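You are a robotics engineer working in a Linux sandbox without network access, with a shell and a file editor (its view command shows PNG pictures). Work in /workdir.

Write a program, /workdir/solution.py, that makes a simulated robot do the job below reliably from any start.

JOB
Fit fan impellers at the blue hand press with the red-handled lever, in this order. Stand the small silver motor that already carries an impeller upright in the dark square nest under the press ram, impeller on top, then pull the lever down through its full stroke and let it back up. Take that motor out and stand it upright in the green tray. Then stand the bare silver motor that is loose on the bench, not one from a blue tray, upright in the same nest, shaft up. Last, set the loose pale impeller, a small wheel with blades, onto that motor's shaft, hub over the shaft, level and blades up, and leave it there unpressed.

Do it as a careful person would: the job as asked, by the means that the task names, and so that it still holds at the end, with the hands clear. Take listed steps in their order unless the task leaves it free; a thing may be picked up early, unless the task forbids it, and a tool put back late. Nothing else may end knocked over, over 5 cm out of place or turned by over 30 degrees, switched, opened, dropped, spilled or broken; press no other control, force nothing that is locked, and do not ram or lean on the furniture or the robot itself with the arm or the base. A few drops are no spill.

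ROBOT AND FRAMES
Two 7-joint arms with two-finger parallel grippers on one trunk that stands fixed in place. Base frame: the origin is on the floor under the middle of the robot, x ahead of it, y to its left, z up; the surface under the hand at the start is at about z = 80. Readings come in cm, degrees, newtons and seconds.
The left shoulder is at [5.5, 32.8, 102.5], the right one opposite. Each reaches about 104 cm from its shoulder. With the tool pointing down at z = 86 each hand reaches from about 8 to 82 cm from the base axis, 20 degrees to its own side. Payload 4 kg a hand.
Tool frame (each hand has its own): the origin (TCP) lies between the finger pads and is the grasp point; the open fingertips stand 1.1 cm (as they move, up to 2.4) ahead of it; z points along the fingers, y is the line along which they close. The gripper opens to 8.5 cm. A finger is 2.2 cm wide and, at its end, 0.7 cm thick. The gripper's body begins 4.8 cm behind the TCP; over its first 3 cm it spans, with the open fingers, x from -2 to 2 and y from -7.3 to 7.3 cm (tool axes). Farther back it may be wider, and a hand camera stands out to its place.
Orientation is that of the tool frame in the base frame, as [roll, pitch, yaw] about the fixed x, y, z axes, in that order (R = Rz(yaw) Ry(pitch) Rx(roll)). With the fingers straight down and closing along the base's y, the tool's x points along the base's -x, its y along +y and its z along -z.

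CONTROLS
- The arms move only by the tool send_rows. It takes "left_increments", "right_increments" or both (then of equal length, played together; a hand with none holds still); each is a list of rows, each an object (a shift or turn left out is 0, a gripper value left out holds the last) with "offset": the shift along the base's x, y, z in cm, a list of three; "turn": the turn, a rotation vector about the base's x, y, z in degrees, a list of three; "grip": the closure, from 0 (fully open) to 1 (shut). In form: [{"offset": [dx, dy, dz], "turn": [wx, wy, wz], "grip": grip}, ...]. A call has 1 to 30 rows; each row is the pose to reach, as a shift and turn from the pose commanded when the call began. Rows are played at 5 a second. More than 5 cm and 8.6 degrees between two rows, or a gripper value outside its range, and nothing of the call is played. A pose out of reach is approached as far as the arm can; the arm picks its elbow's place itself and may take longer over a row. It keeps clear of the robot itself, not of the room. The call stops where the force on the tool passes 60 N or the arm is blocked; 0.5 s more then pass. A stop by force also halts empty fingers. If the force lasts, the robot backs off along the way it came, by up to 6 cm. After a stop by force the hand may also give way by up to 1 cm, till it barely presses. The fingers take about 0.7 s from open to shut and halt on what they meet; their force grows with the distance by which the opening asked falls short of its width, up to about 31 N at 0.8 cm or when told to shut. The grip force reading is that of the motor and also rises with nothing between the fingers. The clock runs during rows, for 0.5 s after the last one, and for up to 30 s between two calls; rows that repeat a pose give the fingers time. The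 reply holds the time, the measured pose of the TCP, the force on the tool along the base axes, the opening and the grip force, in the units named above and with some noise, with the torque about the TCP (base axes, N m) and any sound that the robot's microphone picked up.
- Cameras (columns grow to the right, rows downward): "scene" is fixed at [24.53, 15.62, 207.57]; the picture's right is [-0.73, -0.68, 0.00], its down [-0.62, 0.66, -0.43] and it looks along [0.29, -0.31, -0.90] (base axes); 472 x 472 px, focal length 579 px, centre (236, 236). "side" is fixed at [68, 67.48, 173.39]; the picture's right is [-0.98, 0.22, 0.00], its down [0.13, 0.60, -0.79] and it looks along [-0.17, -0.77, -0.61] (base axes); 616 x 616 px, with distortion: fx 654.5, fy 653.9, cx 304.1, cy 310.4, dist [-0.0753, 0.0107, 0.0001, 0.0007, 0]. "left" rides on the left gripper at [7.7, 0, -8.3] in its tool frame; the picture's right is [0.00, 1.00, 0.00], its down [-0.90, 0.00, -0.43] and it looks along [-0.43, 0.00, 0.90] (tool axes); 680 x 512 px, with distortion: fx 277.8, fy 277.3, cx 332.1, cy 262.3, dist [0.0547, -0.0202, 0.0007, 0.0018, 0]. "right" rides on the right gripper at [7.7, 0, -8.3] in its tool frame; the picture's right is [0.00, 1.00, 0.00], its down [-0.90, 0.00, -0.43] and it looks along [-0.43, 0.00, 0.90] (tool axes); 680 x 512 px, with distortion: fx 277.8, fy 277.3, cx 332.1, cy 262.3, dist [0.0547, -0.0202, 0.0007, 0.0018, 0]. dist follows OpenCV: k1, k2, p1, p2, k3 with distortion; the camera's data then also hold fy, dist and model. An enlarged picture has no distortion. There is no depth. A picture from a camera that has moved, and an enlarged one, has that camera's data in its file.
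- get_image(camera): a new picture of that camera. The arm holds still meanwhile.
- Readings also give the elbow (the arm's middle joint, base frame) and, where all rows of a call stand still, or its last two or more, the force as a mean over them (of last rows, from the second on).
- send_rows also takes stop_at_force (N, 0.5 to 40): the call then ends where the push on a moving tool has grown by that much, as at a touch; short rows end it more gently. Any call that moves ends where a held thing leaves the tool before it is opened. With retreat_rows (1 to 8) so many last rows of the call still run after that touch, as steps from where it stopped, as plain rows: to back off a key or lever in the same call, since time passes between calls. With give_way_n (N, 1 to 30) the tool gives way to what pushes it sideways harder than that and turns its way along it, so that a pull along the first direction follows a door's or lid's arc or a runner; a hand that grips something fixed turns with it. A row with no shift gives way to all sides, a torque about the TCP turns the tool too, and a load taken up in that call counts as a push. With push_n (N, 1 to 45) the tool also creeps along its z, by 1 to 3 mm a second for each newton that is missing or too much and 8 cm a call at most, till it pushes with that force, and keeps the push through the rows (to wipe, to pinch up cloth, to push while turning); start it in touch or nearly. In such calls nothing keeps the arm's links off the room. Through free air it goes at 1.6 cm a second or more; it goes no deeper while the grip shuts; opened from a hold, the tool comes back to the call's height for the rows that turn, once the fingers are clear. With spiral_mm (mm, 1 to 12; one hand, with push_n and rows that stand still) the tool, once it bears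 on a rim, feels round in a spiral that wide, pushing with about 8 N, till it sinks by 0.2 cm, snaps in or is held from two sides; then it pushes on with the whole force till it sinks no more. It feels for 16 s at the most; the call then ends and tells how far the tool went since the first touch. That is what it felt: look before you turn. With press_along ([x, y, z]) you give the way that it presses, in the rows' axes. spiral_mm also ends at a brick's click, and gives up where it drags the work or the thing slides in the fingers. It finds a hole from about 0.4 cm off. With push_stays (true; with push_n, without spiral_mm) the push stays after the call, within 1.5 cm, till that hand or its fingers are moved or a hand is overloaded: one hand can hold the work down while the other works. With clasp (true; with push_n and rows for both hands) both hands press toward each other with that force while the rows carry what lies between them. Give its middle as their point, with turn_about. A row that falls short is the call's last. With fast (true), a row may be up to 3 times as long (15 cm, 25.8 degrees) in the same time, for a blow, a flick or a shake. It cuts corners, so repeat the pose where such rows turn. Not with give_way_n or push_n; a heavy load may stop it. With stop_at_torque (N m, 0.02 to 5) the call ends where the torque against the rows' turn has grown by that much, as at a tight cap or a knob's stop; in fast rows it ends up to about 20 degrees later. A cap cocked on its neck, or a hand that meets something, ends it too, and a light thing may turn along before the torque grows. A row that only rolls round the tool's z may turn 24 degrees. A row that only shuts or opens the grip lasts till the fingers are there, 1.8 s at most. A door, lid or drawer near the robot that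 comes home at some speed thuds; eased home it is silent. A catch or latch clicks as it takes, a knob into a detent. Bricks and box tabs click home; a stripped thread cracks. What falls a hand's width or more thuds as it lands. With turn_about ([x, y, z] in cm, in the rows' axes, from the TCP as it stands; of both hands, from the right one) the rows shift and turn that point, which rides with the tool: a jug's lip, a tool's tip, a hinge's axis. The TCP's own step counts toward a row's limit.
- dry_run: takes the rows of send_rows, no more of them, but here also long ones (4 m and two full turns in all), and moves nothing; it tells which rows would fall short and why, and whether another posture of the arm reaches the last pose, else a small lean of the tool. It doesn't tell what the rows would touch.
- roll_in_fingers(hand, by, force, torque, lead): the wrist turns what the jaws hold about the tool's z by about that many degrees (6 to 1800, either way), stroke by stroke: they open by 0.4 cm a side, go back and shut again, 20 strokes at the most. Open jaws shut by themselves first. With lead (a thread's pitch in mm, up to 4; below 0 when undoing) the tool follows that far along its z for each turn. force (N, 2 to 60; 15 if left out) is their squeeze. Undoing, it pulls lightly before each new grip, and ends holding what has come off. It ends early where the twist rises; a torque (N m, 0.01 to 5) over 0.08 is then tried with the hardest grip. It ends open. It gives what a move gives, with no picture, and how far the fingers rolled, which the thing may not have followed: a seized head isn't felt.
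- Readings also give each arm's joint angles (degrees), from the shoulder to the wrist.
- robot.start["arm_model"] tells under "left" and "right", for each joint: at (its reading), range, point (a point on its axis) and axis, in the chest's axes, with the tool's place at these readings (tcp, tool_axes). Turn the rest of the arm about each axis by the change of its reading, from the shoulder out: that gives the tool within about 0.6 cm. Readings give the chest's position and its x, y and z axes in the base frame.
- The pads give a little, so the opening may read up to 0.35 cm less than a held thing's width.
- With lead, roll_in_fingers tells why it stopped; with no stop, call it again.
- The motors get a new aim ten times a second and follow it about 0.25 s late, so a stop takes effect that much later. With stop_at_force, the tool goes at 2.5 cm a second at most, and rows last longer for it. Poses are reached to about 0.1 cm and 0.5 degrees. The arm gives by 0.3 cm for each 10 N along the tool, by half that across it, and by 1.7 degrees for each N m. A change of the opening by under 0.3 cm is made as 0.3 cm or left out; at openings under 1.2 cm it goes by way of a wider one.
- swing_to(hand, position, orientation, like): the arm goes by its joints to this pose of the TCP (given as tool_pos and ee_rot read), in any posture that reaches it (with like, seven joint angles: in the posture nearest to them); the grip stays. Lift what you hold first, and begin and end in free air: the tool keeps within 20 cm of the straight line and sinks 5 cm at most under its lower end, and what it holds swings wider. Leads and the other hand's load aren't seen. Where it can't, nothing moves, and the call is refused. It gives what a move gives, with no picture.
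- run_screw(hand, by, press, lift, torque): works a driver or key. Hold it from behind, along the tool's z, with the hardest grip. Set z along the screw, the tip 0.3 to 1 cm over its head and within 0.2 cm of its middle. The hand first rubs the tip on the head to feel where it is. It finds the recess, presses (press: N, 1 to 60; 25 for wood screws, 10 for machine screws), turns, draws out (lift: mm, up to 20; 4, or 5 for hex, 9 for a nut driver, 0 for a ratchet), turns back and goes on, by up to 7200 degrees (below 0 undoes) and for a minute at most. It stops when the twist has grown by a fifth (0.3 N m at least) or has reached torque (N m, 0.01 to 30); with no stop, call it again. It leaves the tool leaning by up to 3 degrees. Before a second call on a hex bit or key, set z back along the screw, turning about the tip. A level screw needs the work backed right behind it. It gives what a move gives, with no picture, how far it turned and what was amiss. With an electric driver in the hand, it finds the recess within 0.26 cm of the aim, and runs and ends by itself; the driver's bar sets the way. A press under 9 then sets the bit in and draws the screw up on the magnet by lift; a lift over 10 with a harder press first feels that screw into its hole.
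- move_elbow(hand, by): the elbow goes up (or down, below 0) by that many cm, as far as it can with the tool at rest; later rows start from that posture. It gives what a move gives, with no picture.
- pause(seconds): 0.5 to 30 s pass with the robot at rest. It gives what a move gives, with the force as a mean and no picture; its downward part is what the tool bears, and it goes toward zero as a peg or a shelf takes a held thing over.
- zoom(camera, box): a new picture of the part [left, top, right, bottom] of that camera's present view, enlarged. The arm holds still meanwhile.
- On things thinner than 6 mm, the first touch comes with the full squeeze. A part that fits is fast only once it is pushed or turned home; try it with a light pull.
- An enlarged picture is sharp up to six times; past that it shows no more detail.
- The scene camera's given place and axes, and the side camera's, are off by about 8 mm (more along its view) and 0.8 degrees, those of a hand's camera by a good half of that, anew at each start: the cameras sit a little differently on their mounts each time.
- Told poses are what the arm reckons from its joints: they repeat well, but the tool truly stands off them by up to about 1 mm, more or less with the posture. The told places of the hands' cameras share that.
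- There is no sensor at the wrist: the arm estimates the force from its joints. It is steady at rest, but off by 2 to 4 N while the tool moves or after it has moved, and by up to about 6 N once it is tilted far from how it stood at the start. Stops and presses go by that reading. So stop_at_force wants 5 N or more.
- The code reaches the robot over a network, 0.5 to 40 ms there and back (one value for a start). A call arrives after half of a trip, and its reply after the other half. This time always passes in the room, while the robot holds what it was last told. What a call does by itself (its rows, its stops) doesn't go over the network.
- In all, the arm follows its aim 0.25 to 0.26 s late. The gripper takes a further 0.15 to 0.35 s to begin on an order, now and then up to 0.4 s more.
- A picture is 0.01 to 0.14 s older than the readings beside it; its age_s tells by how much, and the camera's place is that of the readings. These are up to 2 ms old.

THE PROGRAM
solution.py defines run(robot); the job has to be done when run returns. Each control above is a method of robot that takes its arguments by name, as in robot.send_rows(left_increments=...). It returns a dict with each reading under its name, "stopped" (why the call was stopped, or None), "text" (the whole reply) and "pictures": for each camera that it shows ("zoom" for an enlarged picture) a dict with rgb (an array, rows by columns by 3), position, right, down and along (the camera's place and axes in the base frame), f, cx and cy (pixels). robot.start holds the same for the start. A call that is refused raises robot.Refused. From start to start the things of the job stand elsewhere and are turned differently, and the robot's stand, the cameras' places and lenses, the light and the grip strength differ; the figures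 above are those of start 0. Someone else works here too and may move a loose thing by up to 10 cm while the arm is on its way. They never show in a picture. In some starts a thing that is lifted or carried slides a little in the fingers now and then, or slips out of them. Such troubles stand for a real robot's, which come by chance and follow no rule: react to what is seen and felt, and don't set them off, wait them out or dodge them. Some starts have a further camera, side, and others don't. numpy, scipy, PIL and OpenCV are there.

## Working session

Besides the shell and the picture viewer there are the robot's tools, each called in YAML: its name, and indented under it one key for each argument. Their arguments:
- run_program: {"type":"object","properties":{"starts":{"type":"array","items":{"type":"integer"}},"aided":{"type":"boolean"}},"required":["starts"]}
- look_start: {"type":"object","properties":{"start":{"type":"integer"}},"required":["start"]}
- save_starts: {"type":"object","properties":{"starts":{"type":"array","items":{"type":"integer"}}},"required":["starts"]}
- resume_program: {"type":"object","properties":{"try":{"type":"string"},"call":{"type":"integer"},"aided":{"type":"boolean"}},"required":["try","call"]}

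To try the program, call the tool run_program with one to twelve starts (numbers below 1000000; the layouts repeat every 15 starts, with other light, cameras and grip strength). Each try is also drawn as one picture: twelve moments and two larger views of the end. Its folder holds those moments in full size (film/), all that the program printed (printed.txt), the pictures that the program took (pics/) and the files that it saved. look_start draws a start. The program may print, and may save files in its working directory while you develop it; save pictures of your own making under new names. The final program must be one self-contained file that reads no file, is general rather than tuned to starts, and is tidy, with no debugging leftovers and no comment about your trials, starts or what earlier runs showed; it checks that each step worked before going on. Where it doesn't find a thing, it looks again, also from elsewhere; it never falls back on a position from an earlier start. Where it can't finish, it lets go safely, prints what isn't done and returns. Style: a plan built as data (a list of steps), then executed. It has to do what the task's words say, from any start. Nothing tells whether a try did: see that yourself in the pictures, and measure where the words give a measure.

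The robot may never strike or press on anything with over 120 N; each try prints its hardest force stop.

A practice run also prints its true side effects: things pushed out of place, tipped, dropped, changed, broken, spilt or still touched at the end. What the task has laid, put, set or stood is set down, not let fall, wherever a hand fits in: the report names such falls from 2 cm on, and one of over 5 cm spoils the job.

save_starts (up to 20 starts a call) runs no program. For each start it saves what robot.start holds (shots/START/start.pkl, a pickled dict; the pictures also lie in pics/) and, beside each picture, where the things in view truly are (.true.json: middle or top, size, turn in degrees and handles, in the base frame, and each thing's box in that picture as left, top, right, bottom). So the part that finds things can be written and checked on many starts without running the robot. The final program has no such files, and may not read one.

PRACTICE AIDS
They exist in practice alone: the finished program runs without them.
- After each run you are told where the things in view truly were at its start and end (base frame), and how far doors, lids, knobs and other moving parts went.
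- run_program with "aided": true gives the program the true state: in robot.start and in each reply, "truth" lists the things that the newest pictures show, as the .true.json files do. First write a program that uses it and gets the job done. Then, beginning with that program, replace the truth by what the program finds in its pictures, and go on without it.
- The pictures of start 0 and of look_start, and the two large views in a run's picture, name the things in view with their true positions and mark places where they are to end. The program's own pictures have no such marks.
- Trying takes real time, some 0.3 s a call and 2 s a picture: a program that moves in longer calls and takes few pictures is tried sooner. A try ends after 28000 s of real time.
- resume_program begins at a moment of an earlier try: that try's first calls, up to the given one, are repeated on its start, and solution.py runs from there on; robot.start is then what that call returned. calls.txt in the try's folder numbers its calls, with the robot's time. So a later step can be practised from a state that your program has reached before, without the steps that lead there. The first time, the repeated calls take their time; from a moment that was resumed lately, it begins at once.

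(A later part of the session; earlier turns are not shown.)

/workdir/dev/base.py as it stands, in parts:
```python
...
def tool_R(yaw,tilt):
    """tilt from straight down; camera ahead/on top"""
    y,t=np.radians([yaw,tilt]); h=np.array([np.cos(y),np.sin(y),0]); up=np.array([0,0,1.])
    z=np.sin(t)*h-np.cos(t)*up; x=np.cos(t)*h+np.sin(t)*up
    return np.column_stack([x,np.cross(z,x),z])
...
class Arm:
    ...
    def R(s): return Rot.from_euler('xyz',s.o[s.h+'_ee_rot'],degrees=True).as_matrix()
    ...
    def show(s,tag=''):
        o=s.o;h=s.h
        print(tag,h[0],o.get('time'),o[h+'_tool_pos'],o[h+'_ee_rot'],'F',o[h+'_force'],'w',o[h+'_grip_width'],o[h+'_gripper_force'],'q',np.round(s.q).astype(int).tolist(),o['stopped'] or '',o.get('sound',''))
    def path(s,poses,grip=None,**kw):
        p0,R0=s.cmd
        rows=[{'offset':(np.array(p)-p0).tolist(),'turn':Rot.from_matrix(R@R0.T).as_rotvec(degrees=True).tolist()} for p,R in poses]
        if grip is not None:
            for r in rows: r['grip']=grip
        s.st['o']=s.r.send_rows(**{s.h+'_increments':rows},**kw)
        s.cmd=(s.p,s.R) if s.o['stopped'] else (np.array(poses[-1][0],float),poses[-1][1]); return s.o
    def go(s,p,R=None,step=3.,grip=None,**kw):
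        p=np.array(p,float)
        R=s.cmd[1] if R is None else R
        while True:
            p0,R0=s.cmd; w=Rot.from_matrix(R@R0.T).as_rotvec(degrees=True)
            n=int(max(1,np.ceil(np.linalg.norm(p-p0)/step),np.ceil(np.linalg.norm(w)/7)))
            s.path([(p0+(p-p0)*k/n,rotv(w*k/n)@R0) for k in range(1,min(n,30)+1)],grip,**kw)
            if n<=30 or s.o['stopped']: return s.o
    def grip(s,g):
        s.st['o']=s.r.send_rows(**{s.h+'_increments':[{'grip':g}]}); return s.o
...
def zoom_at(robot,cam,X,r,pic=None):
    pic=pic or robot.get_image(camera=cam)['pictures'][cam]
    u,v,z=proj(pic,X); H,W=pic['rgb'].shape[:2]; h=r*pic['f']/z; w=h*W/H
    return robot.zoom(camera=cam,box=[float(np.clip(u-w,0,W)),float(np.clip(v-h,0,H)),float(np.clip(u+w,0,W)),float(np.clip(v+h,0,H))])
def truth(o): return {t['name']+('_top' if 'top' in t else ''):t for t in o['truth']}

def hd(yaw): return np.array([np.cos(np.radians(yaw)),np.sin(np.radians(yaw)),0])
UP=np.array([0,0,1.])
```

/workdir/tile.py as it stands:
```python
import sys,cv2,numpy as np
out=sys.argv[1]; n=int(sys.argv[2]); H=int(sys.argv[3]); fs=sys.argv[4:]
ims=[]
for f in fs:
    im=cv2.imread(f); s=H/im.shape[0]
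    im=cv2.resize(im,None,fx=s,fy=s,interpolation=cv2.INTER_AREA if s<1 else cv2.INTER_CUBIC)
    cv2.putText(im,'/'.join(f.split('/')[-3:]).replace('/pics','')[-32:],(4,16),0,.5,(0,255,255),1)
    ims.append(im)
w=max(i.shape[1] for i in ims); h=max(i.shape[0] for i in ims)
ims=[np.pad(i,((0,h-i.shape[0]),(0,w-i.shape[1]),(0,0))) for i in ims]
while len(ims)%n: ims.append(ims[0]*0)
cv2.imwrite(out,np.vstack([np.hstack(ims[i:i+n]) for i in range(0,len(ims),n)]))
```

resume_program:
  try: "006_start0"
  call: 46
  aided: true

```text
start 0: the program ran to its end; ended at 133 s after 71 calls; force stops 0; side effects: none; picture: runs/007_start0/film.png
truly, at the start (base frame, cm): motor with loose impeller middle [56.9, 0.5, 82.6], turned 3.0 degrees; arbor press nest top [68.0, 3.0, 83.8], turned -90.0 degrees; arbor press lever middle [74.5, -3.0, 116.3], turned to -0.0 degrees (shut 0.0, open 100.0); passed tray top [49.2, -45.5, 80.4], turned -92.0 degrees; untested small motor middle [47.2, -18.0, 82.6], turned 145.0 degrees; unchecked impeller middle [40.6, -13.8, 80.8], turned 82.0 degrees; motor tester ram middle [70.0, -30.0, 103.9], slid to 0.0 (shut 0.0, open 8.5); passed tray middle [49.2, -45.5, 81.5], turned -92.0 degrees; motor tester power switch middle [67.5, -42.7, 84.8], turned to 0.0 degrees (shut 0.0, open 70.0); arbor press ram middle [68.0, 3.0, 106.5], slid to -0.0 (shut 0.0, open 6.0); motor tester start button middle [68.1, -48.0, 84.5], slid to -0.0 (shut 0.0, open 0.4)
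truly, at the end (base frame, cm): motor with loose impeller middle [68.0, 3.0, 86.4], turned 2.0 degrees; arbor press nest top [68.0, 3.0, 83.8], turned -90.0 degrees; arbor press lever middle [74.5, -3.0, 116.3], turned to -0.0 degrees (shut 0.0, open 100.0); passed tray top [49.2, -45.5, 80.4], turned -92.0 degrees; untested small motor middle [47.2, -18.0, 82.6], turned 145.0 degrees; unchecked impeller middle [40.6, -13.8, 80.8], turned 82.0 degrees; arbor press ram middle [68.0, 3.0, 106.5], slid to 0.0 (shut 0.0, open 6.0); passed tray middle [49.2, -45.5, 81.5], turned -92.0 degrees; motor tester ram middle [70.0, -30.0, 103.9], slid to 0.0 (shut 0.0, open 8.5); impeller middle [68.0, 3.0, 89.3], slid to 0.0 (shut 0.0, open 0.5); motor tester power switch middle [67.5, -42.7, 84.8], turned to 0.0 degrees (shut 0.0, open 70.0); motor tester start button middle [68.1, -48.0, 84.5], slid to -0.0 (shut 0.0, open 0.4); motor reject tray middle [40.0, -68.3, 82.5], turned 0.0 degrees; small motor middle [81.7, -0.6, 147.5], turned -37.0 degrees; small motor middle [81.9, -5.9, 147.5], turned -111.0 degrees; small motor middle [81.7, 4.6, 147.5], turned -86.0 degrees
truly, parts that move: arbor press lever turns from 0 (shut) to 100 (open) degrees: -0 at the start, -0 to 77.1 on the way, -0 at the end; motor tester ram slides from 0 (shut) to 85 (open) mm: 0 at the start, 0 to 0 on the way, 0 at the end; motor tester power switch turns from 0 (shut) to 70 (open) degrees: 0 at the start, 0 to 0 on the way, 0 at the end; arbor press ram slides from 0 (shut) to 60 (open) mm: -0 at the start, -0 to 46.3 on the way, 0 at the end; motor tester start button slides from 0 (shut) to 4 (open) mm: -0 at the start, -0 to -0 on the way, -0 at the end; impeller slides from 0 (shut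) to 5 (open) mm: 0 at the start, 0 to 0 on the way, 0 at the end; motor bench tools drawer slides from 0 (shut) to 352 (open) mm: 0 at the start, 0 to 0 on the way, 0 at the end
 -84, 86, -60, -89, 88]  
     35.4 0.0
40 l 94.1 [62.2, -3.0, 118.65] [-177.9, -71.5, -4.1] F [9.3, -9.8, -9.2] w 2.72 30.2 q [9, 48, -83, 92, -61, -92, 84]  
     47.0 0.0
50 l 97.0 [59.46, -2.99, 116.73] [-176.9, -71.2, -4.9] F [14.4, -14.2, -11.5] w 2.72 29.7 q [11, 54, -91, 96, -56, -103, 83]  
     58.5 0.0
60 l 99.5 [57.24, -2.99, 114.48] [-176.0, -71.8, -5.5] F [24.7, -18.2, -12.3] w 2.72 30.2 q [13, 52, -87, 101, -58, -104, 76]  
     69.0 0.0
70 l 102.0 [54.82, -2.95, 112.15] [-178.4, -71.0, -3.4] F [25.0, -16.1, -10.7] w 2.52 30.9 q [15, 48, -81, 105, -64, -101, 68]  
     77.1 0.0
80 l 104.3 [52.12, -2.55, 110.47] [-179.5, -72.1, -2.2] F [-0.6, -0.4, -0.8] w 0.0 24.9 q [19, 44, -74, 110, -67, -100, 59]  
     -0.0 0.0
85 l 106.6 [51.89, -2.97, 112.59] [179.9, -72.9, -0.2] F [1.3, 0.8, -0.4] w 0.0 25.2 q [21, 41, -70, 107, -70, -98, 60]  
     -0.0 0.0
90 l 108.7 [51.31, -3.0, 110.96] [179.9, -72.9, -0.1] F [0.4, 0.5, -0.5] w 0.0 25.1 q [23, 42, -69, 109, -70, -99, 57]  
     -0.0 0.0
94 l 110.8 [50.98, -2.97, 109.62] [179.9, -72.9, -0.1] F [0.3, -0.5, 0.6] w 0.0 25.3 q [24, 43, -68, 110, -70, -99, 55]  
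     -0.0 0.0
97 l 112.9 [50.73, -3.02, 108.58] [179.9, -72.9, -0.1] F [0.7, -0.1, 0.3] w 0.0 24.4 q [25, 43, -66, 111, -70, -99, 53]  
     -0.0 0.0
100 l 115.0 [50.55, -2.94, 107.58] [179.9, -72.9, -0.1] F [0.8, -1.3, -0.1] w 0.0 25.0 q [26, 44, -65, 112, -69, -100, 51]  
     -0.0 0.0
102 l 116.9 [50.49, -3.01, 106.89] [179.9, -72.9, -0.1] F [0.5, -0.4, 0.8] w 0.0 25.2 q [26, 44, -64, 112, -69, -100, 50]  
     -0.0 0.0
90 l 119.6 [51.3, -3.01, 110.94] [179.9, -72.9, -0.2] F [0.8, 0.2, -0.1] w 0.0 25.0 q [23, 40, -67, 109, -71, -97, 57]  
     -0.0 0.0
70 l 122.7 [54.18, -3.04, 116.57] [-180.0, -72.9, -0.2] F [0.7, 0.0, -1.5] w 0.0 25.2 q [18, 36, -70, 101, -72, -91, 67]  
     -0.0 0.0
50 l 124.6 [54.18, -3.04, 116.58] [-180.0, -72.9, -0.2] F [0.6, 0.0, -1.4] w 0.0 25.5 q [18, 36, -70, 101, -72, -91, 67]  
     -0.0 0.0
30 l 126.5 [54.18, -3.04, 116.58] [-180.0, -72.9, -0.2] F [0.6, 0.1, -1.4] w 0.0 24.6 q [18, 36, -70, 101, -72, -91, 67]  
     -0.0 0.0
10 l 128.4 [54.18, -3.04, 116.58] [-180.0, -72.9, -0.2] F [0.6, 0.1, -1.4] w 0.0 24.8 q [18, 36, -70, 101, -72, -91, 67]  
     -0.0 0.0
0 l 130.3 [54.18, -3.04, 116.58] [-180.0, -72.9, -0.2] F [0.6, 0.1, -1.4] w 0.0 25.5 q [18, 36, -70, 101, -72, -91, 67]  
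     -0.0 0.0
 l 132.8 [50.08, -3.03, 117.85] [179.8, -72.9, -0.1] F [0.5, -0.2, -0.2] w 6.85 0.1 q [21, 34, -72, 103, -76, -96, 66]
```

```bash
cd /workdir; head -9 runs/007_start0/printed.txt | cut -c1-200; tail -22 runs/007_start0/calls.txt | tr '\n' ';'; ls runs/007_start0/pics/*left.png | tail -6;  python3 tile.py v/t.png 3 400 $(ls runs/007_start0/pics/*left.png | tail -5 | head -3) $(ls runs/007_start0/pics/*scene.png | tail -17 | sed -n '2p;4p;6p')
```

```text
 l 77.8 [55.27, -2.58, 119.94] [179.8, -74.0, -1.4] F [0.7, 0.3, -1.2] w 5.08 0.1 q [25, 24, -49, 100, -81, -73, 69]  
 l 81.0 [67.54, -2.53, 122.52] [-179.3, -72.0, -2.3] F [0.0, -0.1, -0.6] w 6.8 0.0 q [8, 49, -84, 81, -60, -86, 93]  
grip l 84.1 [75.46, -3.03, 120.1] [-179.4, -71.9, -2.6] F [2.5, -6.2, 0.8] w 2.72 31.1 q [9, 55, -80, 71, -56, -77, 98]  
10 l 86.6 [72.14, -3.03, 120.76] [-179.8, -72.0, -2.3] F [3.7, -7.5, -0.6] w 2.72 30.6 q [8, 52, -81, 76, -57, -81, 95]  
     11.7 0.0
20 l 89.1 [68.65, -3.02, 120.73] [-179.5, -71.8, -2.6] F [3.1, -6.7, -2.0] w 2.72 31.0 q [8, 50, -83, 81, -58, -85, 92]  
     23.7 0.0
30 l 91.6 [65.32, -3.01, 120.0] [-179.0, -71.6, -3.1] F [5.1, -7.1, -5.6] w 2.72 30.7 q [8, 49, -84, 86, -60, -89, 88]  
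     35.4 0.0
96 116.9 s pause;97 117.0 s get_image;98 118.5 s send_rows;99 119.6 s pause;100 119.7 s get_image;101 121.6 s send_rows;102 122.7 s pause;103 122.8 s get_image;104 123.5 s send_rows;105 124.6 s pause;106 124.7 s get_image;107 125.4 s send_rows;108 126.5 s pause;109 126.6 s get_image;110 127.3 s send_rows;111 128.4 s pause;112 128.5 s get_image;113 129.2 s send_rows;114 130.3 s pause;115 130.4 s get_image;116 131.9 s send_rows;117 132.8 s send_rows;runs/007_start0/pics/064_left.png
runs/007_start0/pics/068_left.png
runs/007_start0/pics/083_left.png
runs/007_start0/pics/108_left.png
runs/007_start0/pics/121_left.png
runs/007_start0/pics/130_left.png
```

View /workdir/v/t.png

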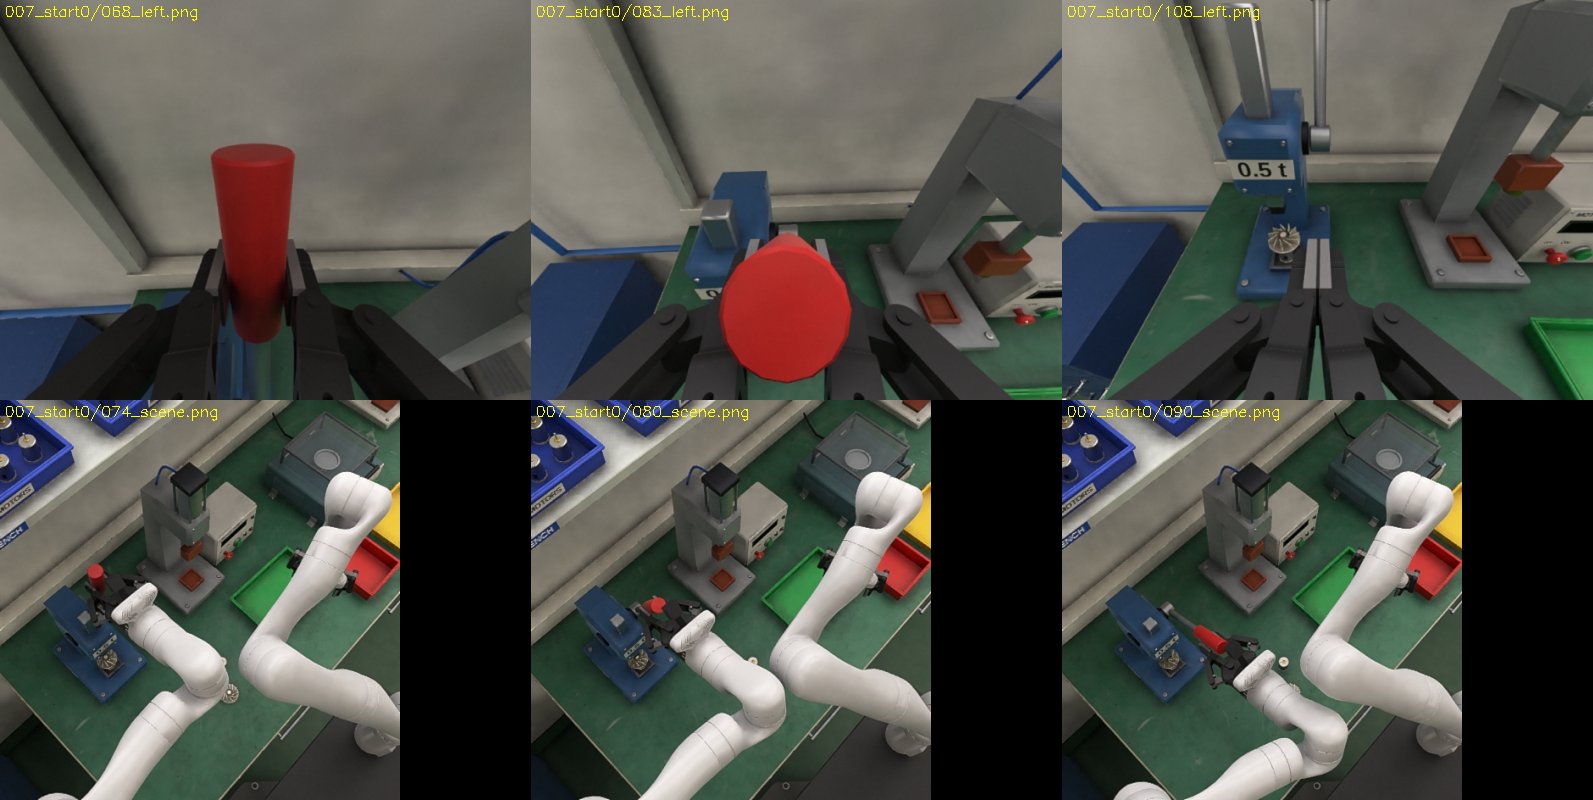

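```bash
cd /workdir; python3 - <<'E'
s=open('dev/base.py').read()
s=s.replace("        s.cmd=(s.p,s.R) if s.o['stopped']","        s.extra()\n        s.cmd=(s.p,s.R) if s.o['stopped']")
s=s.replace("    def path(s","""    def extra(s):
        for l in s.o['text'].split('\\n'):
            if not l.startswith(('left_','right_','time','chest','left joints allow','right joints allow')): print('   >>',l[:400])
    def path(s""")
s=s.replace("o['stopped'] or '',o.get('sound','')","''")
open('dev/base.py','w').write(s)
E
cat > dev/e3.py <<'E'
def run(robot):
    o=robot.pause(seconds=.5); st={'o':o}
    L=Arm(robot,'left',st); Rr=Arm(robot,'right',st)
    Rr.go([25,-62,118],tool_R(135,0)); Rr.show()
    N=np.array([68,3,83.8]); P=N+[3,-6,21.1]
    def hp(a,r): return P+r*np.array([np.cos(np.radians(a)),0,np.sin(np.radians(a))])
    L.go([52,0,100],tool_R(-10,70)); L.show(); L.go([56,-3,124],tool_R(0,75)); L.show()
    a0=72.9; r=19.; R=tool_R(0,a0); z=R[:,2]; d=.6
    L.go(hp(a0,r)-z*9,R,grip=.2); L.show(); robot.get_image(camera='left')
    L.go(hp(a0,r)-z*d,R,step=1.5); L.grip(1); L.show('grip'); robot.get_image(camera='left')
    for a in [15,30,45,60,70,80,85,90,94,97,100,102]+[90,60,30,10,0]:
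        L.go(hp(a0+a,r)-z*d,R,step=1); o=robot.pause(seconds=.6); st['o']=o
        o=robot.get_image(camera='left' if a in(60,100,0) else 'scene'); T=truth(o); print(a,T['arbor press lever']['now'],T.get('impeller',{}).get('now'),L.p,L.o['left_force'],L.o['left_grip_width'],np.round(L.q))
        if a==100: robot.get_image(camera='side')
    L.grip(.2); L.go(hp(a0,r)-z*12,R); L.show()
E
cat dev/base.py dev/e3.py > solution.py
```

```text
(no output)
```

resume_program:
  try: "006_start0"
  call: 46
  aided: true

```text
start 0: the program ran to its end; ended at 133 s after 63 calls; force stops 0; side effects: none; picture: runs/008_start0/film.png
truly, at the start (base frame, cm): motor with loose impeller middle [56.9, 0.5, 82.6], turned 3.0 degrees; arbor press nest top [68.0, 3.0, 83.8], turned -90.0 degrees; arbor press lever middle [74.5, -3.0, 116.3], turned to -0.0 degrees (shut 0.0, open 100.0); passed tray top [49.2, -45.5, 80.4], turned -92.0 degrees; untested small motor middle [47.2, -18.0, 82.6], turned 145.0 degrees; unchecked impeller middle [40.6, -13.8, 80.8], turned 82.0 degrees; motor tester ram middle [70.0, -30.0, 103.9], slid to 0.0 (shut 0.0, open 8.5); passed tray middle [49.2, -45.5, 81.5], turned -92.0 degrees; motor tester power switch middle [67.5, -42.7, 84.8], turned to 0.0 degrees (shut 0.0, open 70.0); arbor press ram middle [68.0, 3.0, 106.5], slid to -0.0 (shut 0.0, open 6.0); motor tester start button middle [68.1, -48.0, 84.5], slid to -0.0 (shut 0.0, open 0.4)
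truly, at the end (base frame, cm): motor with loose impeller middle [68.0, 3.0, 86.4], turned 2.0 degrees; arbor press nest top [68.0, 3.0, 83.8], turned -90.0 degrees; arbor press lever middle [74.5, -3.0, 116.3], turned to -0.0 degrees (shut 0.0, open 100.0); passed tray top [49.2, -45.5, 80.4], turned -92.0 degrees; untested small motor middle [47.2, -18.0, 82.6], turned 145.0 degrees; unchecked impeller middle [40.6, -13.8, 80.8], turned 82.0 degrees; arbor press ram middle [68.0, 3.0, 106.5], slid to 0.0 (shut 0.0, open 6.0); small motor middle [81.7, -0.6, 147.5], turned -37.0 degrees; small motor middle [81.9, -5.9, 147.5], turned -111.0 degrees; small motor middle [81.7, 4.6, 147.5], turned -86.0 degrees; parts tray middle [84.7, 2.1, 146.5], turned -89.0 degrees; small motor middle [81.6, 9.8, 147.5], turned -163.0 degrees; small motor middle [87.8, -5.6, 147.5], turned -102.0 degrees; small motor middle [81.5, -21.9, 147.5], turned -93.0 degrees; small motor middle [87.4, -21.7, 147.5], turned -106.0 degrees; motor tester ram middle [70.0, -30.0, 103.9], slid to 0.0 (shut 0.0, open 8.5)
truly, parts that move: arbor press lever turns from 0 (shut) to 100 (open) degrees: -0 at the start, -0 to 96.3 on the way, -0 at the end; motor tester ram slides from 0 (shut) to 85 (open) mm: 0 at the start, 0 to 0 on the way, 0 at the end; motor tester power switch turns from 0 (shut) to 70 (open) degrees: 0 at the start, 0 to 0 on the way, 0 at the end; arbor press ram slides from 0 (shut) to 60 (open) mm: -0 at the start, -0 to 57.8 on the way, 0 at the end; motor tester start button slides from 0 (shut) to 4 (open) mm: -0 at the start, -0 to -0 on the way, -0 at the end; impeller slides from 0 (shut) to 5 (open) mm: 0 at the start, 0 to 3.5 on the way, 3.5 at the end; motor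 bench tools drawer slides from 0 (shut) to 352 (open) mm: 0 at the start, 0 to 0 on the way, 0 at the end
and out of reach, approached as far as the arm can: row 10 (row 10: joint 1 at its end (1 is at the shoulder); short by 1.0 cm and 1.0 degrees)
 r 76.4 [25.63, -61.24, 117.91] [-179.8, 0.5, 134.6] F [0.0, -1.3, -1.0] w 8.53 0.0 q [-176, -21, -86, 76, -22, 104, -141] 
 l 78.1 [51.9, -0.01, 99.98] [-179.6, -70.0, -10.1] F [1.7, 0.3, -0.6] w 5.08 0.1 q [26, 38, -45, 126, -59, -78, 36] 
 l 80.5 [55.91, -3.02, 124.0] [-179.5, -74.7, -0.6] F [1.0, -0.5, -0.8] w 5.08 0.1 q [27, 23, -48, 93, -84, -74, 76] 
 l 82.8 [67.81, -3.08, 125.79] [-179.4, -73.0, -0.5] F [0.3, 0.5, -0.7] w 6.8 0.1 q [22, 31, -46, 75, -83, -65, 90] 
grip l 86.7 [76.01, -3.02, 123.19] [-179.5, -73.0, -0.5] F [0.2, -1.6, -0.3] w 2.88 30.7 q [20, 40, -44, 65, -80, -60, 94] 
15 14.2 None [ 71.16  -3.   124.06] [3.1, 0.3, 0.0] 2.88 [ 21.  35. -45.  73. -81. -63.  90.]
30 28.7 0.0 [ 66.15  -3.02 123.67] [3.4, -1.0, 2.0] 2.88 [ 22.  31. -47.  80. -81. -67.  84.]
45 42.9 0.0 [ 61.52  -3.02 122.1 ] [0.2, 0.1, 4.8] 2.88 [ 24.  28. -47.  88. -81. -70.  78.]
60 57.4 0.0 [ 57.34  -3.01 119.36] [-1.0, -0.5, 5.8] 2.88 [ 27.  26. -47.  96. -81. -74.  70.]
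70 66.9 0.0 [ 55.    -3.01 116.99] [-4.0, 2.0, 6.3] 2.88 [ 29.  27. -46. 101. -80. -76.  64.]
80 76.5 0.0 [ 53.04  -3.02 114.23] [-9.7, 3.1, 8.1] 2.88 [ 31.  28. -47. 105. -79. -80.  59.]
85 81.4 0.0 [ 52.25  -3.02 112.71] [-10.0, 3.0, 6.9] 2.84 [ 32.  29. -46. 107. -78. -81.  56.]
90 86.4 0.0 [ 51.58  -3.02 111.08] [-12.3, 4.8, 8.5] 2.84 [ 34.  31. -46. 109. -77. -82.  52.]
94 89.8 0.0 [ 51.19  -3.   109.92] [-13.4, 5.1, 7.1] 2.84 [ 35.  32. -45. 110. -76. -83.  50.]
97 91.9 0.08 [ 51.02  -3.01 109.07] [-14.4, 5.7, 10.9] 2.84 [ 36.  33. -45. 111. -76. -84.  49.]
100 94.5 0.23 [ 50.84  -3.   108.09] [-13.3, 5.0, 10.1] 2.8 [ 36.  34. -45. 112. -75. -85.  47.]
   >> heard: thud
102 96.3 0.35 [ 50.76  -3.   107.33] [-14.6, 5.7, 9.1] 2.8 [ 36.  35. -45. 112. -75. -86.  46.]
90 85.2 0.35 [ 51.83  -3.01 110.88] [-7.7, 2.9, 3.2] 2.6 [ 34.  31. -46. 109. -77. -82.  53.]
60 53.4 0.35 [ 57.65  -3.03 118.7 ] [2.8, -0.8, -3.9] 2.56 [ 26.  27. -47.  96. -81. -73.  70.]
30 22.2 0.35 [ 66.45  -3.03 122.36] [3.2, -0.3, -15.4] 2.52 [ 22.  32. -46.  80. -82. -66.  85.]
10 2.6 0.35 [ 72.48  -3.04 122.17] [-2.9, 1.1, -19.3] 2.48 [ 21.  37. -44.  70. -84. -62.  92.]
0 -0.0 None [ 73.33  -3.1  122.06] [-41.6, 14.2, -6.5] 2.52 [ 22.  38. -44.  67. -86. -62.  93.]
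 l 132.8 [65.04, -2.93, 126.51] [-180.0, -73.0, 0.1] F [0.7, -0.2, -0.1] w 6.8 0.1 q [22, 29, -47, 78, -84, -67, 88]
```

```bash
cd /workdir; cat > dev/e3.py <<'E'
def run(robot):
    o=robot.pause(seconds=.5); st={'o':o}
    L=Arm(robot,'left',st); Rr=Arm(robot,'right',st)
    Rr.go([30,-58,118],tool_R(135,0)); Rr.show()
    N=np.array([68,3,83.8]); P=N+[3,-6,21.1]
    z=tool_R(-35,80)[:,2]; a0=72.9; r=19.5
    def pose(a,back=0):
        h=np.array([np.cos(np.radians(a0+a)),0,np.sin(np.radians(a0+a))])
        y=np.cross(z,h); y/=np.linalg.norm(y)
        return P+r*h-(.5+back)*z,np.column_stack([np.cross(y,z),y,z])
    L.go([52,0,100],tool_R(-20,70)); L.show(); L.go([58,5,126],pose(0)[1]); L.show()
    L.go(*pose(0,9),grip=.3); L.show(); robot.get_image(camera='left')
    L.go(*pose(0),step=1.5); L.grip(.6); L.show('grip'); robot.get_image(camera='left'); zoom_at(robot,'side',pose(0)[0],16)
    last=0
    for a in [15,30,60,80,90,94,97,100,102,104,106]+[90,60,30,10,0]:
        n=int(np.ceil(abs(a-last)/3)); L.path([pose(b) for b in np.linspace(last,a,n+1)[1:]]); last=a
        o=robot.pause(seconds=.6); st['o']=o
        o=robot.get_image(camera='left' if a in(60,100,0) else 'scene'); T=truth(o); print(a,T['arbor press lever']['now'],T.get('impeller',{}).get('now'),np.round(L.p-L.cmd[0],2),L.o['left_force'],L.o['left_grip_width'],np.round(L.q))
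        if a==104: zoom_at(robot,'side',N+[-6,0,12],22)
    L.grip(.3); L.go(*pose(0,12)); L.show()
E
cat dev/base.py dev/e3.py > solution.py
```

```text
(no output)
```

resume_program:
  try: "006_start0"
  call: 46
  aided: true

```text
start 0: the program ran to its end; ended at 132 s after 63 calls; force stops 0; side effects: none; picture: runs/009_start0/film.png
truly, at the start (base frame, cm): motor with loose impeller middle [56.9, 0.5, 82.6], turned 3.0 degrees; arbor press nest top [68.0, 3.0, 83.8], turned -90.0 degrees; arbor press lever middle [74.5, -3.0, 116.3], turned to -0.0 degrees (shut 0.0, open 100.0); passed tray top [49.2, -45.5, 80.4], turned -92.0 degrees; untested small motor middle [47.2, -18.0, 82.6], turned 145.0 degrees; unchecked impeller middle [40.6, -13.8, 80.8], turned 82.0 degrees; motor tester ram middle [70.0, -30.0, 103.9], slid to 0.0 (shut 0.0, open 8.5); passed tray middle [49.2, -45.5, 81.5], turned -92.0 degrees; motor tester power switch middle [67.5, -42.7, 84.8], turned to 0.0 degrees (shut 0.0, open 70.0); arbor press ram middle [68.0, 3.0, 106.5], slid to -0.0 (shut 0.0, open 6.0); motor tester start button middle [68.1, -48.0, 84.5], slid to -0.0 (shut 0.0, open 0.4)
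truly, at the end (base frame, cm): motor with loose impeller middle [68.0, 3.0, 86.4], turned 2.0 degrees; arbor press nest top [68.0, 3.0, 83.8], turned -90.0 degrees; arbor press lever middle [74.5, -3.0, 116.3], turned to -0.0 degrees (shut 0.0, open 100.0); passed tray top [49.2, -45.5, 80.4], turned -92.0 degrees; untested small motor middle [47.2, -18.0, 82.6], turned 145.0 degrees; unchecked impeller middle [40.6, -13.8, 80.8], turned 82.0 degrees; arbor press ram middle [68.0, 3.0, 106.5], slid to 0.0 (shut 0.0, open 6.0); small motor middle [81.7, 4.6, 147.5], turned -86.0 degrees; small motor middle [81.7, -0.6, 147.5], turned -37.0 degrees; small motor middle [81.6, 9.8, 147.5], turned -163.0 degrees; parts tray middle [84.7, 2.1, 146.5], turned -89.0 degrees; small motor middle [81.9, -5.9, 147.5], turned -111.0 degrees; small motor middle [87.8, -5.6, 147.5], turned -102.0 degrees; small motor middle [81.5, -21.9, 147.5], turned -93.0 degrees; impeller middle [68.0, 3.0, 88.8], slid to 0.5 (shut 0.0, open 0.5); small motor middle [87.4, -21.7, 147.5], turned -106.0 degrees
truly, parts that move: arbor press lever turns from 0 (shut) to 100 (open) degrees: -0 at the start, -0 to 100 on the way, -0 at the end; motor tester ram slides from 0 (shut) to 85 (open) mm: 0 at the start, 0 to 0 on the way, 0 at the end; motor tester power switch turns from 0 (shut) to 70 (open) degrees: 0 at the start, 0 to 0 on the way, 0 at the end; arbor press ram slides from 0 (shut) to 60 (open) mm: -0 at the start, -0 to 60 on the way, 0 at the end; motor tester start button slides from 0 (shut) to 4 (open) mm: -0 at the start, -0 to -0 on the way, -0 at the end; impeller slides from 0 (shut) to 5 (open) mm: 0 at the start, 0 to 5 on the way, 5 at the end; motor bench tools drawer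 slides from 0 (shut) to 352 (open) mm: 0 at the start, 0 to 0 on the way, 0 at the end; impeller balancer power switch turns from 0 (shut) to 70 (open) degrees: 0 at the start, 0 to 0 on the way, 0 at the end
 r 75.9 [29.97, -58.07, 118.02] [179.8, -0.1, 135.3] F [-0.1, -0.2, -0.1] w 8.53 0.0 q [-170, -28, -78, 75, -29, 109, -141] 
 l 77.7 [51.94, -0.05, 100.06] [-179.3, -69.8, -20.6] F [1.0, 0.6, -0.8] w 5.08 0.1 q [19, 34, -44, 132, -45, -69, 33] 
 l 80.9 [57.89, 4.94, 125.89] [137.2, -75.9, 8.7] F [1.7, -0.3, -0.1] w 5.08 0.0 q [-52, 12, -84, 113, 5, -13, -2] 
 l 83.0 [69.04, 2.38, 125.18] [137.2, -76.0, 8.7] F [0.5, -0.2, 0.3] w 6.01 0.1 q [-18, 24, -53, 96, -2, -10, 11] 
grip l 86.0 [76.28, -2.77, 123.63] [137.2, -75.9, 8.6] F [0.9, 0.4, 0.1] w 3.4 0.0 q [0, 32, -37, 82, -6, -8, 15] 
15 12.4 None [-0.01  0.3   0.07] [3.5, 3.3, -0.7] 3.44 [ -0.  25. -36.  90.  -4. -11.  17.]
30 26.5 0.0 [0.09 0.46 0.24] [2.8, 4.8, 1.2] 3.49 [  2.  18. -33.  99.  -2. -15.  20.]
60 57.9 0.0 [0.04 0.28 0.15] [2.7, 3.8, 1.7] 3.44 [ 15.  11. -23. 118.  -7. -28.  42.]
80 79.1 0.0 [-0.1   0.01  0.09] [2.0, 0.5, 2.8] 3.4 [ 25.  13. -17. 128. -12. -41.  69.]
90 89.1 0.0 [-0.1 -0.   0.1] [2.4, 1.3, 1.0] 3.4 [ 30.  16. -14. 133. -11. -50.  84.]
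94 91.9 0.08 [0.06 0.19 0.47] [2.6, 3.9, 7.4] 3.49 [ 30.  18. -14. 134. -11. -53.  91.]
97 95.0 0.26 [0.04 0.18 0.49] [1.8, 2.7, 6.8] 3.49 [ 31.  20. -13. 135. -11. -56.  96.]
   >> heard: thud
100 98.1 0.45 [0.01 0.17 0.47] [3.0, 3.1, 7.4] 3.49 [ 32.  21. -12. 136. -10. -58. 100.]
102 99.2 0.5 [0.1  0.16 0.74] [2.6, 2.8, 9.1] 3.56 [ 33.  22. -11. 136. -10. -60. 103.]
104 99.7 0.5 [0.24 0.13 1.24] [4.4, 2.0, 15.6] 3.68 [ 34.  23. -10. 136. -10. -61. 106.]
106 100.0 0.5 [0.33 0.19 1.82] [5.1, 4.0, 23.4] 3.79 [ 35.  24.  -9. 137. -10. -62. 108.]
90 89.3 0.5 [-0.09  0.05  0.03] [1.7, 1.6, 1.1] 3.4 [ 28.  16. -15. 132. -11. -50.  84.]
60 58.8 0.5 [-0.02  0.07  0.02] [2.4, 0.9, -0.7] 3.4 [ 15.  11. -23. 117.  -7. -28.  42.]
30 28.6 0.5 [-0.03  0.07  0.03] [1.8, 0.7, -0.4] 3.4 [  3.  18. -32.  99.  -2. -15.  20.]
10 8.6 None [-0.06  0.03 -0.02] [2.7, 0.9, -0.7] 3.4 [  1.  27. -35.  88.  -3. -10.  14.]
0 -0.0 None [-0.03  0.04  0.02] [0.6, -0.2, 0.4] 3.36 [ -0.  32. -37.  82.  -3.  -8.  12.]
 l 132.2 [66.55, 4.01, 125.72] [136.8, -76.0, 9.3] F [1.4, -0.1, -0.7] w 5.96 0.0 q [-26, 21, -58, 100, 3, -11, 6]
```

```bash
cd /workdir; tail -1 runs/009_start0/calls.txt; cat > dev/e4.py <<'E'
def run(robot):
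    o=robot.pause(seconds=.5); st={'o':o}
    L=Arm(robot,'left',st); Rr=Arm(robot,'right',st)
    N=np.array([68,3,83.8])
    def tr(*k):
        T=truth(robot.get_image(camera='left'))
        for n in k: print('   T',n,{a:b for a,b in T.get(n,{}).items() if a in('centre','tilt','now','yaw')})
    yaw=-15; R=tool_R(yaw,65); g=-1.2*hd(yaw)+(4.25+1.9)*UP
    L.go([55,5,110],R); L.go(N+g-9*hd(yaw)+1*UP,R,grip=.15); L.show(); L.go(N+g,step=1.5); L.grip(1); L.show('grip'); tr('impeller')
    L.go(N+g+1.5*UP,step=.7); L.go(N+g+1.5*UP-12*hd(yaw)); tr('impeller','motor with loose impeller')
    yaw=-55; R=tool_R(yaw,65); g=-1.2*hd(yaw)+(4.25+1.9)*UP; D=np.array([51,-47,80.4])
    L.go([52,-5,97],R); L.go(D+g+8*UP,R); L.show(); L.go(D+g+.6*UP); L.go(D+g-.4*UP,step=.15,stop_at_force=5); L.show('down'); L.grip(.15); L.go(D+g+8*UP); tr('impeller','motor with loose impeller')
    B=np.array([47.2,-18,80]); yaw=-75; R=tool_R(yaw,65); g=-1.3*hd(yaw)+2.8*UP
    L.go(B+g+12*UP,R,grip=.35); L.show(); L.go(B+g,step=1.5); L.grip(1); L.show('grip'); L.go(B+g+8*UP)
    yaw=-15; R=tool_R(yaw,65); g=-1.3*hd(yaw)+2.8*UP
    L.go(N+g-12*hd(yaw)+3*UP,R); L.go(N+g+1.3*UP); L.go(N+g-.3*UP,step=.15,stop_at_force=5); L.show('down'); L.grip(.4); L.go(N+g-10*hd(yaw)+2*UP); tr('untested small motor')
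    C=np.array([40.6,-13.8,80]); yaw=-70; R=tool_R(yaw,65); g=-1.2*hd(yaw)+2.15*UP
    L.go(C+g+12*UP,R,grip=.15); L.show(); L.go(C+g,step=1.5); L.show(); L.grip(1); L.show('grip'); zoom_at(robot,'left',C,4); L.go(C+g+12*UP); tr('unchecked impeller'); zoom_at(robot,'left',C+12*UP,4)
    yaw=-15; R=tool_R(yaw,65); g=-1.2*hd(yaw)+2.15*UP
    L.go(N+g-12*hd(yaw)+7*UP,R); L.go(N+g-5*hd(yaw)+6*UP); L.show(); tr('unchecked impeller'); zoom_at(robot,'left',N+5*UP-3*hd(yaw),6)
E
cat dev/base.py dev/e4.py > solution.py
```

```text
109 132.2 s send_rows
```

resume_program:
  try: "009_start0"
  call: 109
  aided: true

```text
start 0: the program ran to its end; ended at 185 s after 40 calls; force stops 0; side effects: rotor tipped; motor with loose impeller was let fall 4 cm into its place; picture: runs/010_start0/film.png
truly, at the start (base frame, cm): motor with loose impeller middle [56.9, 0.5, 82.6], turned 3.0 degrees; arbor press nest top [68.0, 3.0, 83.8], turned -90.0 degrees; arbor press lever middle [74.5, -3.0, 116.3], turned to -0.0 degrees (shut 0.0, open 100.0); passed tray top [49.2, -45.5, 80.4], turned -92.0 degrees; untested small motor middle [47.2, -18.0, 82.6], turned 145.0 degrees; unchecked impeller middle [40.6, -13.8, 80.8], turned 82.0 degrees; motor tester ram middle [70.0, -30.0, 103.9], slid to 0.0 (shut 0.0, open 8.5); passed tray middle [49.2, -45.5, 81.5], turned -92.0 degrees; motor tester power switch middle [67.5, -42.7, 84.8], turned to 0.0 degrees (shut 0.0, open 70.0); arbor press ram middle [68.0, 3.0, 106.5], slid to -0.0 (shut 0.0, open 6.0); motor tester start button middle [68.1, -48.0, 84.5], slid to -0.0 (shut 0.0, open 0.4)
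truly, at the end (base frame, cm): motor with loose impeller middle [53.6, 4.7, 83.1], turned -148.0 degrees; arbor press nest top [68.0, 3.0, 83.8], turned -90.0 degrees; arbor press lever middle [74.5, -3.0, 116.3], turned to -0.0 degrees (shut 0.0, open 100.0); passed tray top [49.2, -45.5, 80.4], turned -92.0 degrees; untested small motor middle [68.0, 3.0, 86.4], turned -151.0 degrees; unchecked impeller middle [40.6, -13.7, 80.8], turned 107.0 degrees; impeller middle [53.6, 4.7, 80.8], slid to 0.5 (shut 0.0, open 0.5); arbor press ram middle [68.0, 3.0, 106.5], slid to 0.0 (shut 0.0, open 6.0); motor tester ram middle [70.0, -30.0, 103.9], slid to 0.0 (shut 0.0, open 8.5); motor reject tray middle [40.0, -68.3, 82.5], turned 0.0 degrees; motor bench tools drawer middle [42.0, -23.0, 69.0], slid to 0.0 (shut 0.0, open 35.2); passed tray middle [49.2, -45.5, 81.5], turned -92.0 degrees; impeller balancer power switch middle [51.5, -76.0, 84.0], turned to 0.0 degrees (shut 0.0, open 70.0)
truly, parts that move: arbor press lever turns from 0 (shut) to 100 (open) degrees: -0 at the start, -0 to 100 on the way, -0 at the end; motor tester ram slides from 0 (shut) to 85 (open) mm: 0 at the start, 0 to 0 on the way, 0 at the end; motor tester power switch turns from 0 (shut) to 70 (open) degrees: 0 at the start, 0 to 0 on the way, 0 at the end; arbor press ram slides from 0 (shut) to 60 (open) mm: -0 at the start, -0 to 60 on the way, 0 at the end; motor tester start button slides from 0 (shut) to 4 (open) mm: -0 at the start, -0 to -0 on the way, -0 at the end; impeller slides from 0 (shut) to 5 (open) mm: 0 at the start, 0 to 5 on the way, 5 at the end; motor bench tools drawer slides from 0 (shut) to 352 (open) mm: 0 at the start, 0 to 0 on the way, 0 at the end; impeller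 balancer power switch turns from 0 (shut) to 70 (open) degrees: 0 at the start, 0 to 0 on the way, 0 at the end
 l 137.3 [58.18, 5.63, 90.98] [-179.2, -65.1, -15.9] F [0.3, 0.3, -0.2] w 7.28 0.1 q [29, 40, -13, 130, -29, -60, 14] 
grip l 140.8 [66.88, 3.32, 89.94] [-179.1, -65.0, -15.9] F [-0.7, -0.2, 0.3] w 5.08 30.8 q [26, 45, -10, 115, -27, -49, 18] 
   T impeller {'centre': [68.1, 3.0, 88.8], 'now': 0.5}
   >> stopped in row 4 (left hand): the held thing left the tool; the commanded pose is now the measured one
   T impeller {'centre': [54.8, 4.4, 80.8], 'now': 0.5}
   T motor with loose impeller {'centre': [54.8, 4.4, 83.1], 'yaw': -151.0, 'tilt': 180}
 l 150.0 [50.42, -46.02, 94.51] [-179.9, -65.0, -55.0] F [1.3, 0.2, -0.8] w 0.0 22.5 q [67, 59, 9, 63, -31, -7, 21] 
down l 153.8 [50.29, -46.05, 86.08] [-179.9, -65.0, -55.0] F [1.9, 0.5, 1.1] w 0.0 22.2 q [64, 66, 2, 63, -26, -16, 20] 
   T impeller {}
   T motor with loose impeller {'centre': [54.8, 4.4, 83.1], 'yaw': -151.0, 'tilt': 180}
 l 159.4 [46.85, -16.76, 94.74] [-179.9, -65.2, -75.1] F [1.7, 0.4, -1.1] w 5.52 0.1 q [2, 50, -48, 113, 32, -23, 18] 
grip l 162.8 [46.9, -16.76, 82.75] [179.9, -65.1, -75.0] F [0.8, 1.5, 0.8] w 2.67 30.5 q [8, 64, -38, 113, 34, -36, 26] 
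   >> stopped in row 11 (left hand): the force on the tool changed by as much as was asked; the commanded pose now lies on the row's line, as far along as the tool got
down l 170.7 [66.81, 3.27, 86.7] [-179.9, -65.1, -15.1] F [1.0, 0.1, 1.1] w 2.67 30.8 q [17, 53, -24, 114, -27, -58, 27] 
   T untested small motor {'centre': [68.0, 3.0, 86.4], 'yaw': -151.0, 'tilt': 0}
 l 175.7 [40.11, -12.68, 94.18] [-179.9, -64.6, -69.8] F [1.8, 1.2, -0.4] w 7.28 0.1 q [9, 41, -40, 131, 18, -40, 21] 
 l 178.0 [40.14, -12.64, 82.11] [180.0, -64.7, -69.7] F [1.3, 0.9, 1.0] w 7.28 0.1 q [14, 62, -32, 130, 21, -57, 32] 
grip l 180.0 [40.09, -12.63, 82.1] [-180.0, -64.7, -70.1] F [1.0, 0.0, 0.2] w 5.19 30.5 q [14, 62, -32, 130, 21, -57, 32] 
   >> stopped in row 4 (left hand): the held thing left the tool; the commanded pose is now the measured one
   T unchecked impeller {'centre': [40.6, -13.7, 80.8], 'yaw': 107.0, 'tilt': 0}
 l 185.0 [62.07, 4.65, 91.94] [179.7, -64.9, -14.6] F [0.4, 0.2, -0.9] w 0.0 22.0 q [19, 42, -24, 123, -32, -57, 25] 
   T unchecked impeller {'centre': [40.6, -13.7, 80.8], 'yaw': 107.0, 'tilt': 0}
```

```bash
cd /workdir; ls runs/010_start0/pics/*.png | tail -14 | xargs -n1 basename | tr '\n' ' '; tail -41 runs/010_start0/calls.txt | tr '\n' ';'; python3 tile.py v/t.png 3 480 $(ls runs/010_start0/pics/*.png | tail -11 | sed -n '1p;2p;6p') 
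```

```text
139_left.png 142_left.png 151_left.png 163_left.png 167_left.png 168_zoom.png 171_left.png 172_left.png 173_zoom.png 176_left.png 177_left.png 178_zoom.png 109 132.2 s send_rows;110 133.2 s pause;111 135.3 s send_rows;112 137.3 s send_rows;113 139.2 s send_rows;114 140.8 s send_rows;115 140.9 s get_image;116 142.0 s send_rows;117 143.4 s send_rows;118 143.4 s get_image;119 145.9 s send_rows;120 150.0 s send_rows;121 151.9 s send_rows;122 153.8 s send_rows;123 155.5 s send_rows;124 156.8 s send_rows;125 156.8 s get_image;126 159.4 s send_rows;127 161.5 s send_rows;128 162.8 s send_rows;129 164.0 s send_rows;130 166.3 s send_rows;131 167.8 s send_rows;132 170.7 s send_rows;133 171.8 s send_rows;134 173.2 s send_rows;135 173.2 s get_image;136 175.7 s send_rows;137 178.0 s send_rows;138 180.0 s send_rows;139 180.1 s get_image;140 180.1 s zoom;141 181.4 s send_rows;142 181.5 s get_image;143 181.5 s get_image;144 181.6 s zoom;145 183.9 s send_rows;146 185.0 s send_rows;147 185.1 s get_image;148 185.1 s get_image;149 185.1 s zoom;
```

View /workdir/v/t.png

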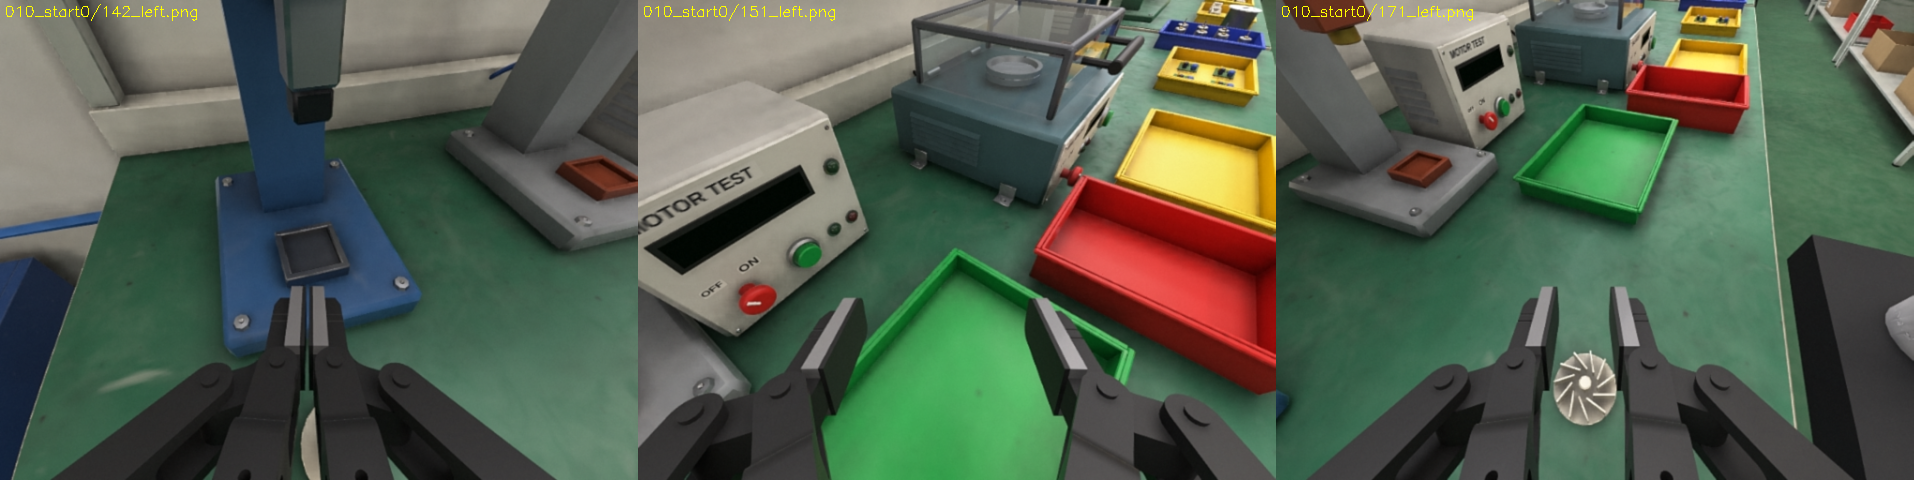

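```bash
cd /workdir; python3 tile.py v/t.png 3 480 runs/010_start0/pics/{139_left,167_left,168_zoom}.png
```

```text
(no output)
```

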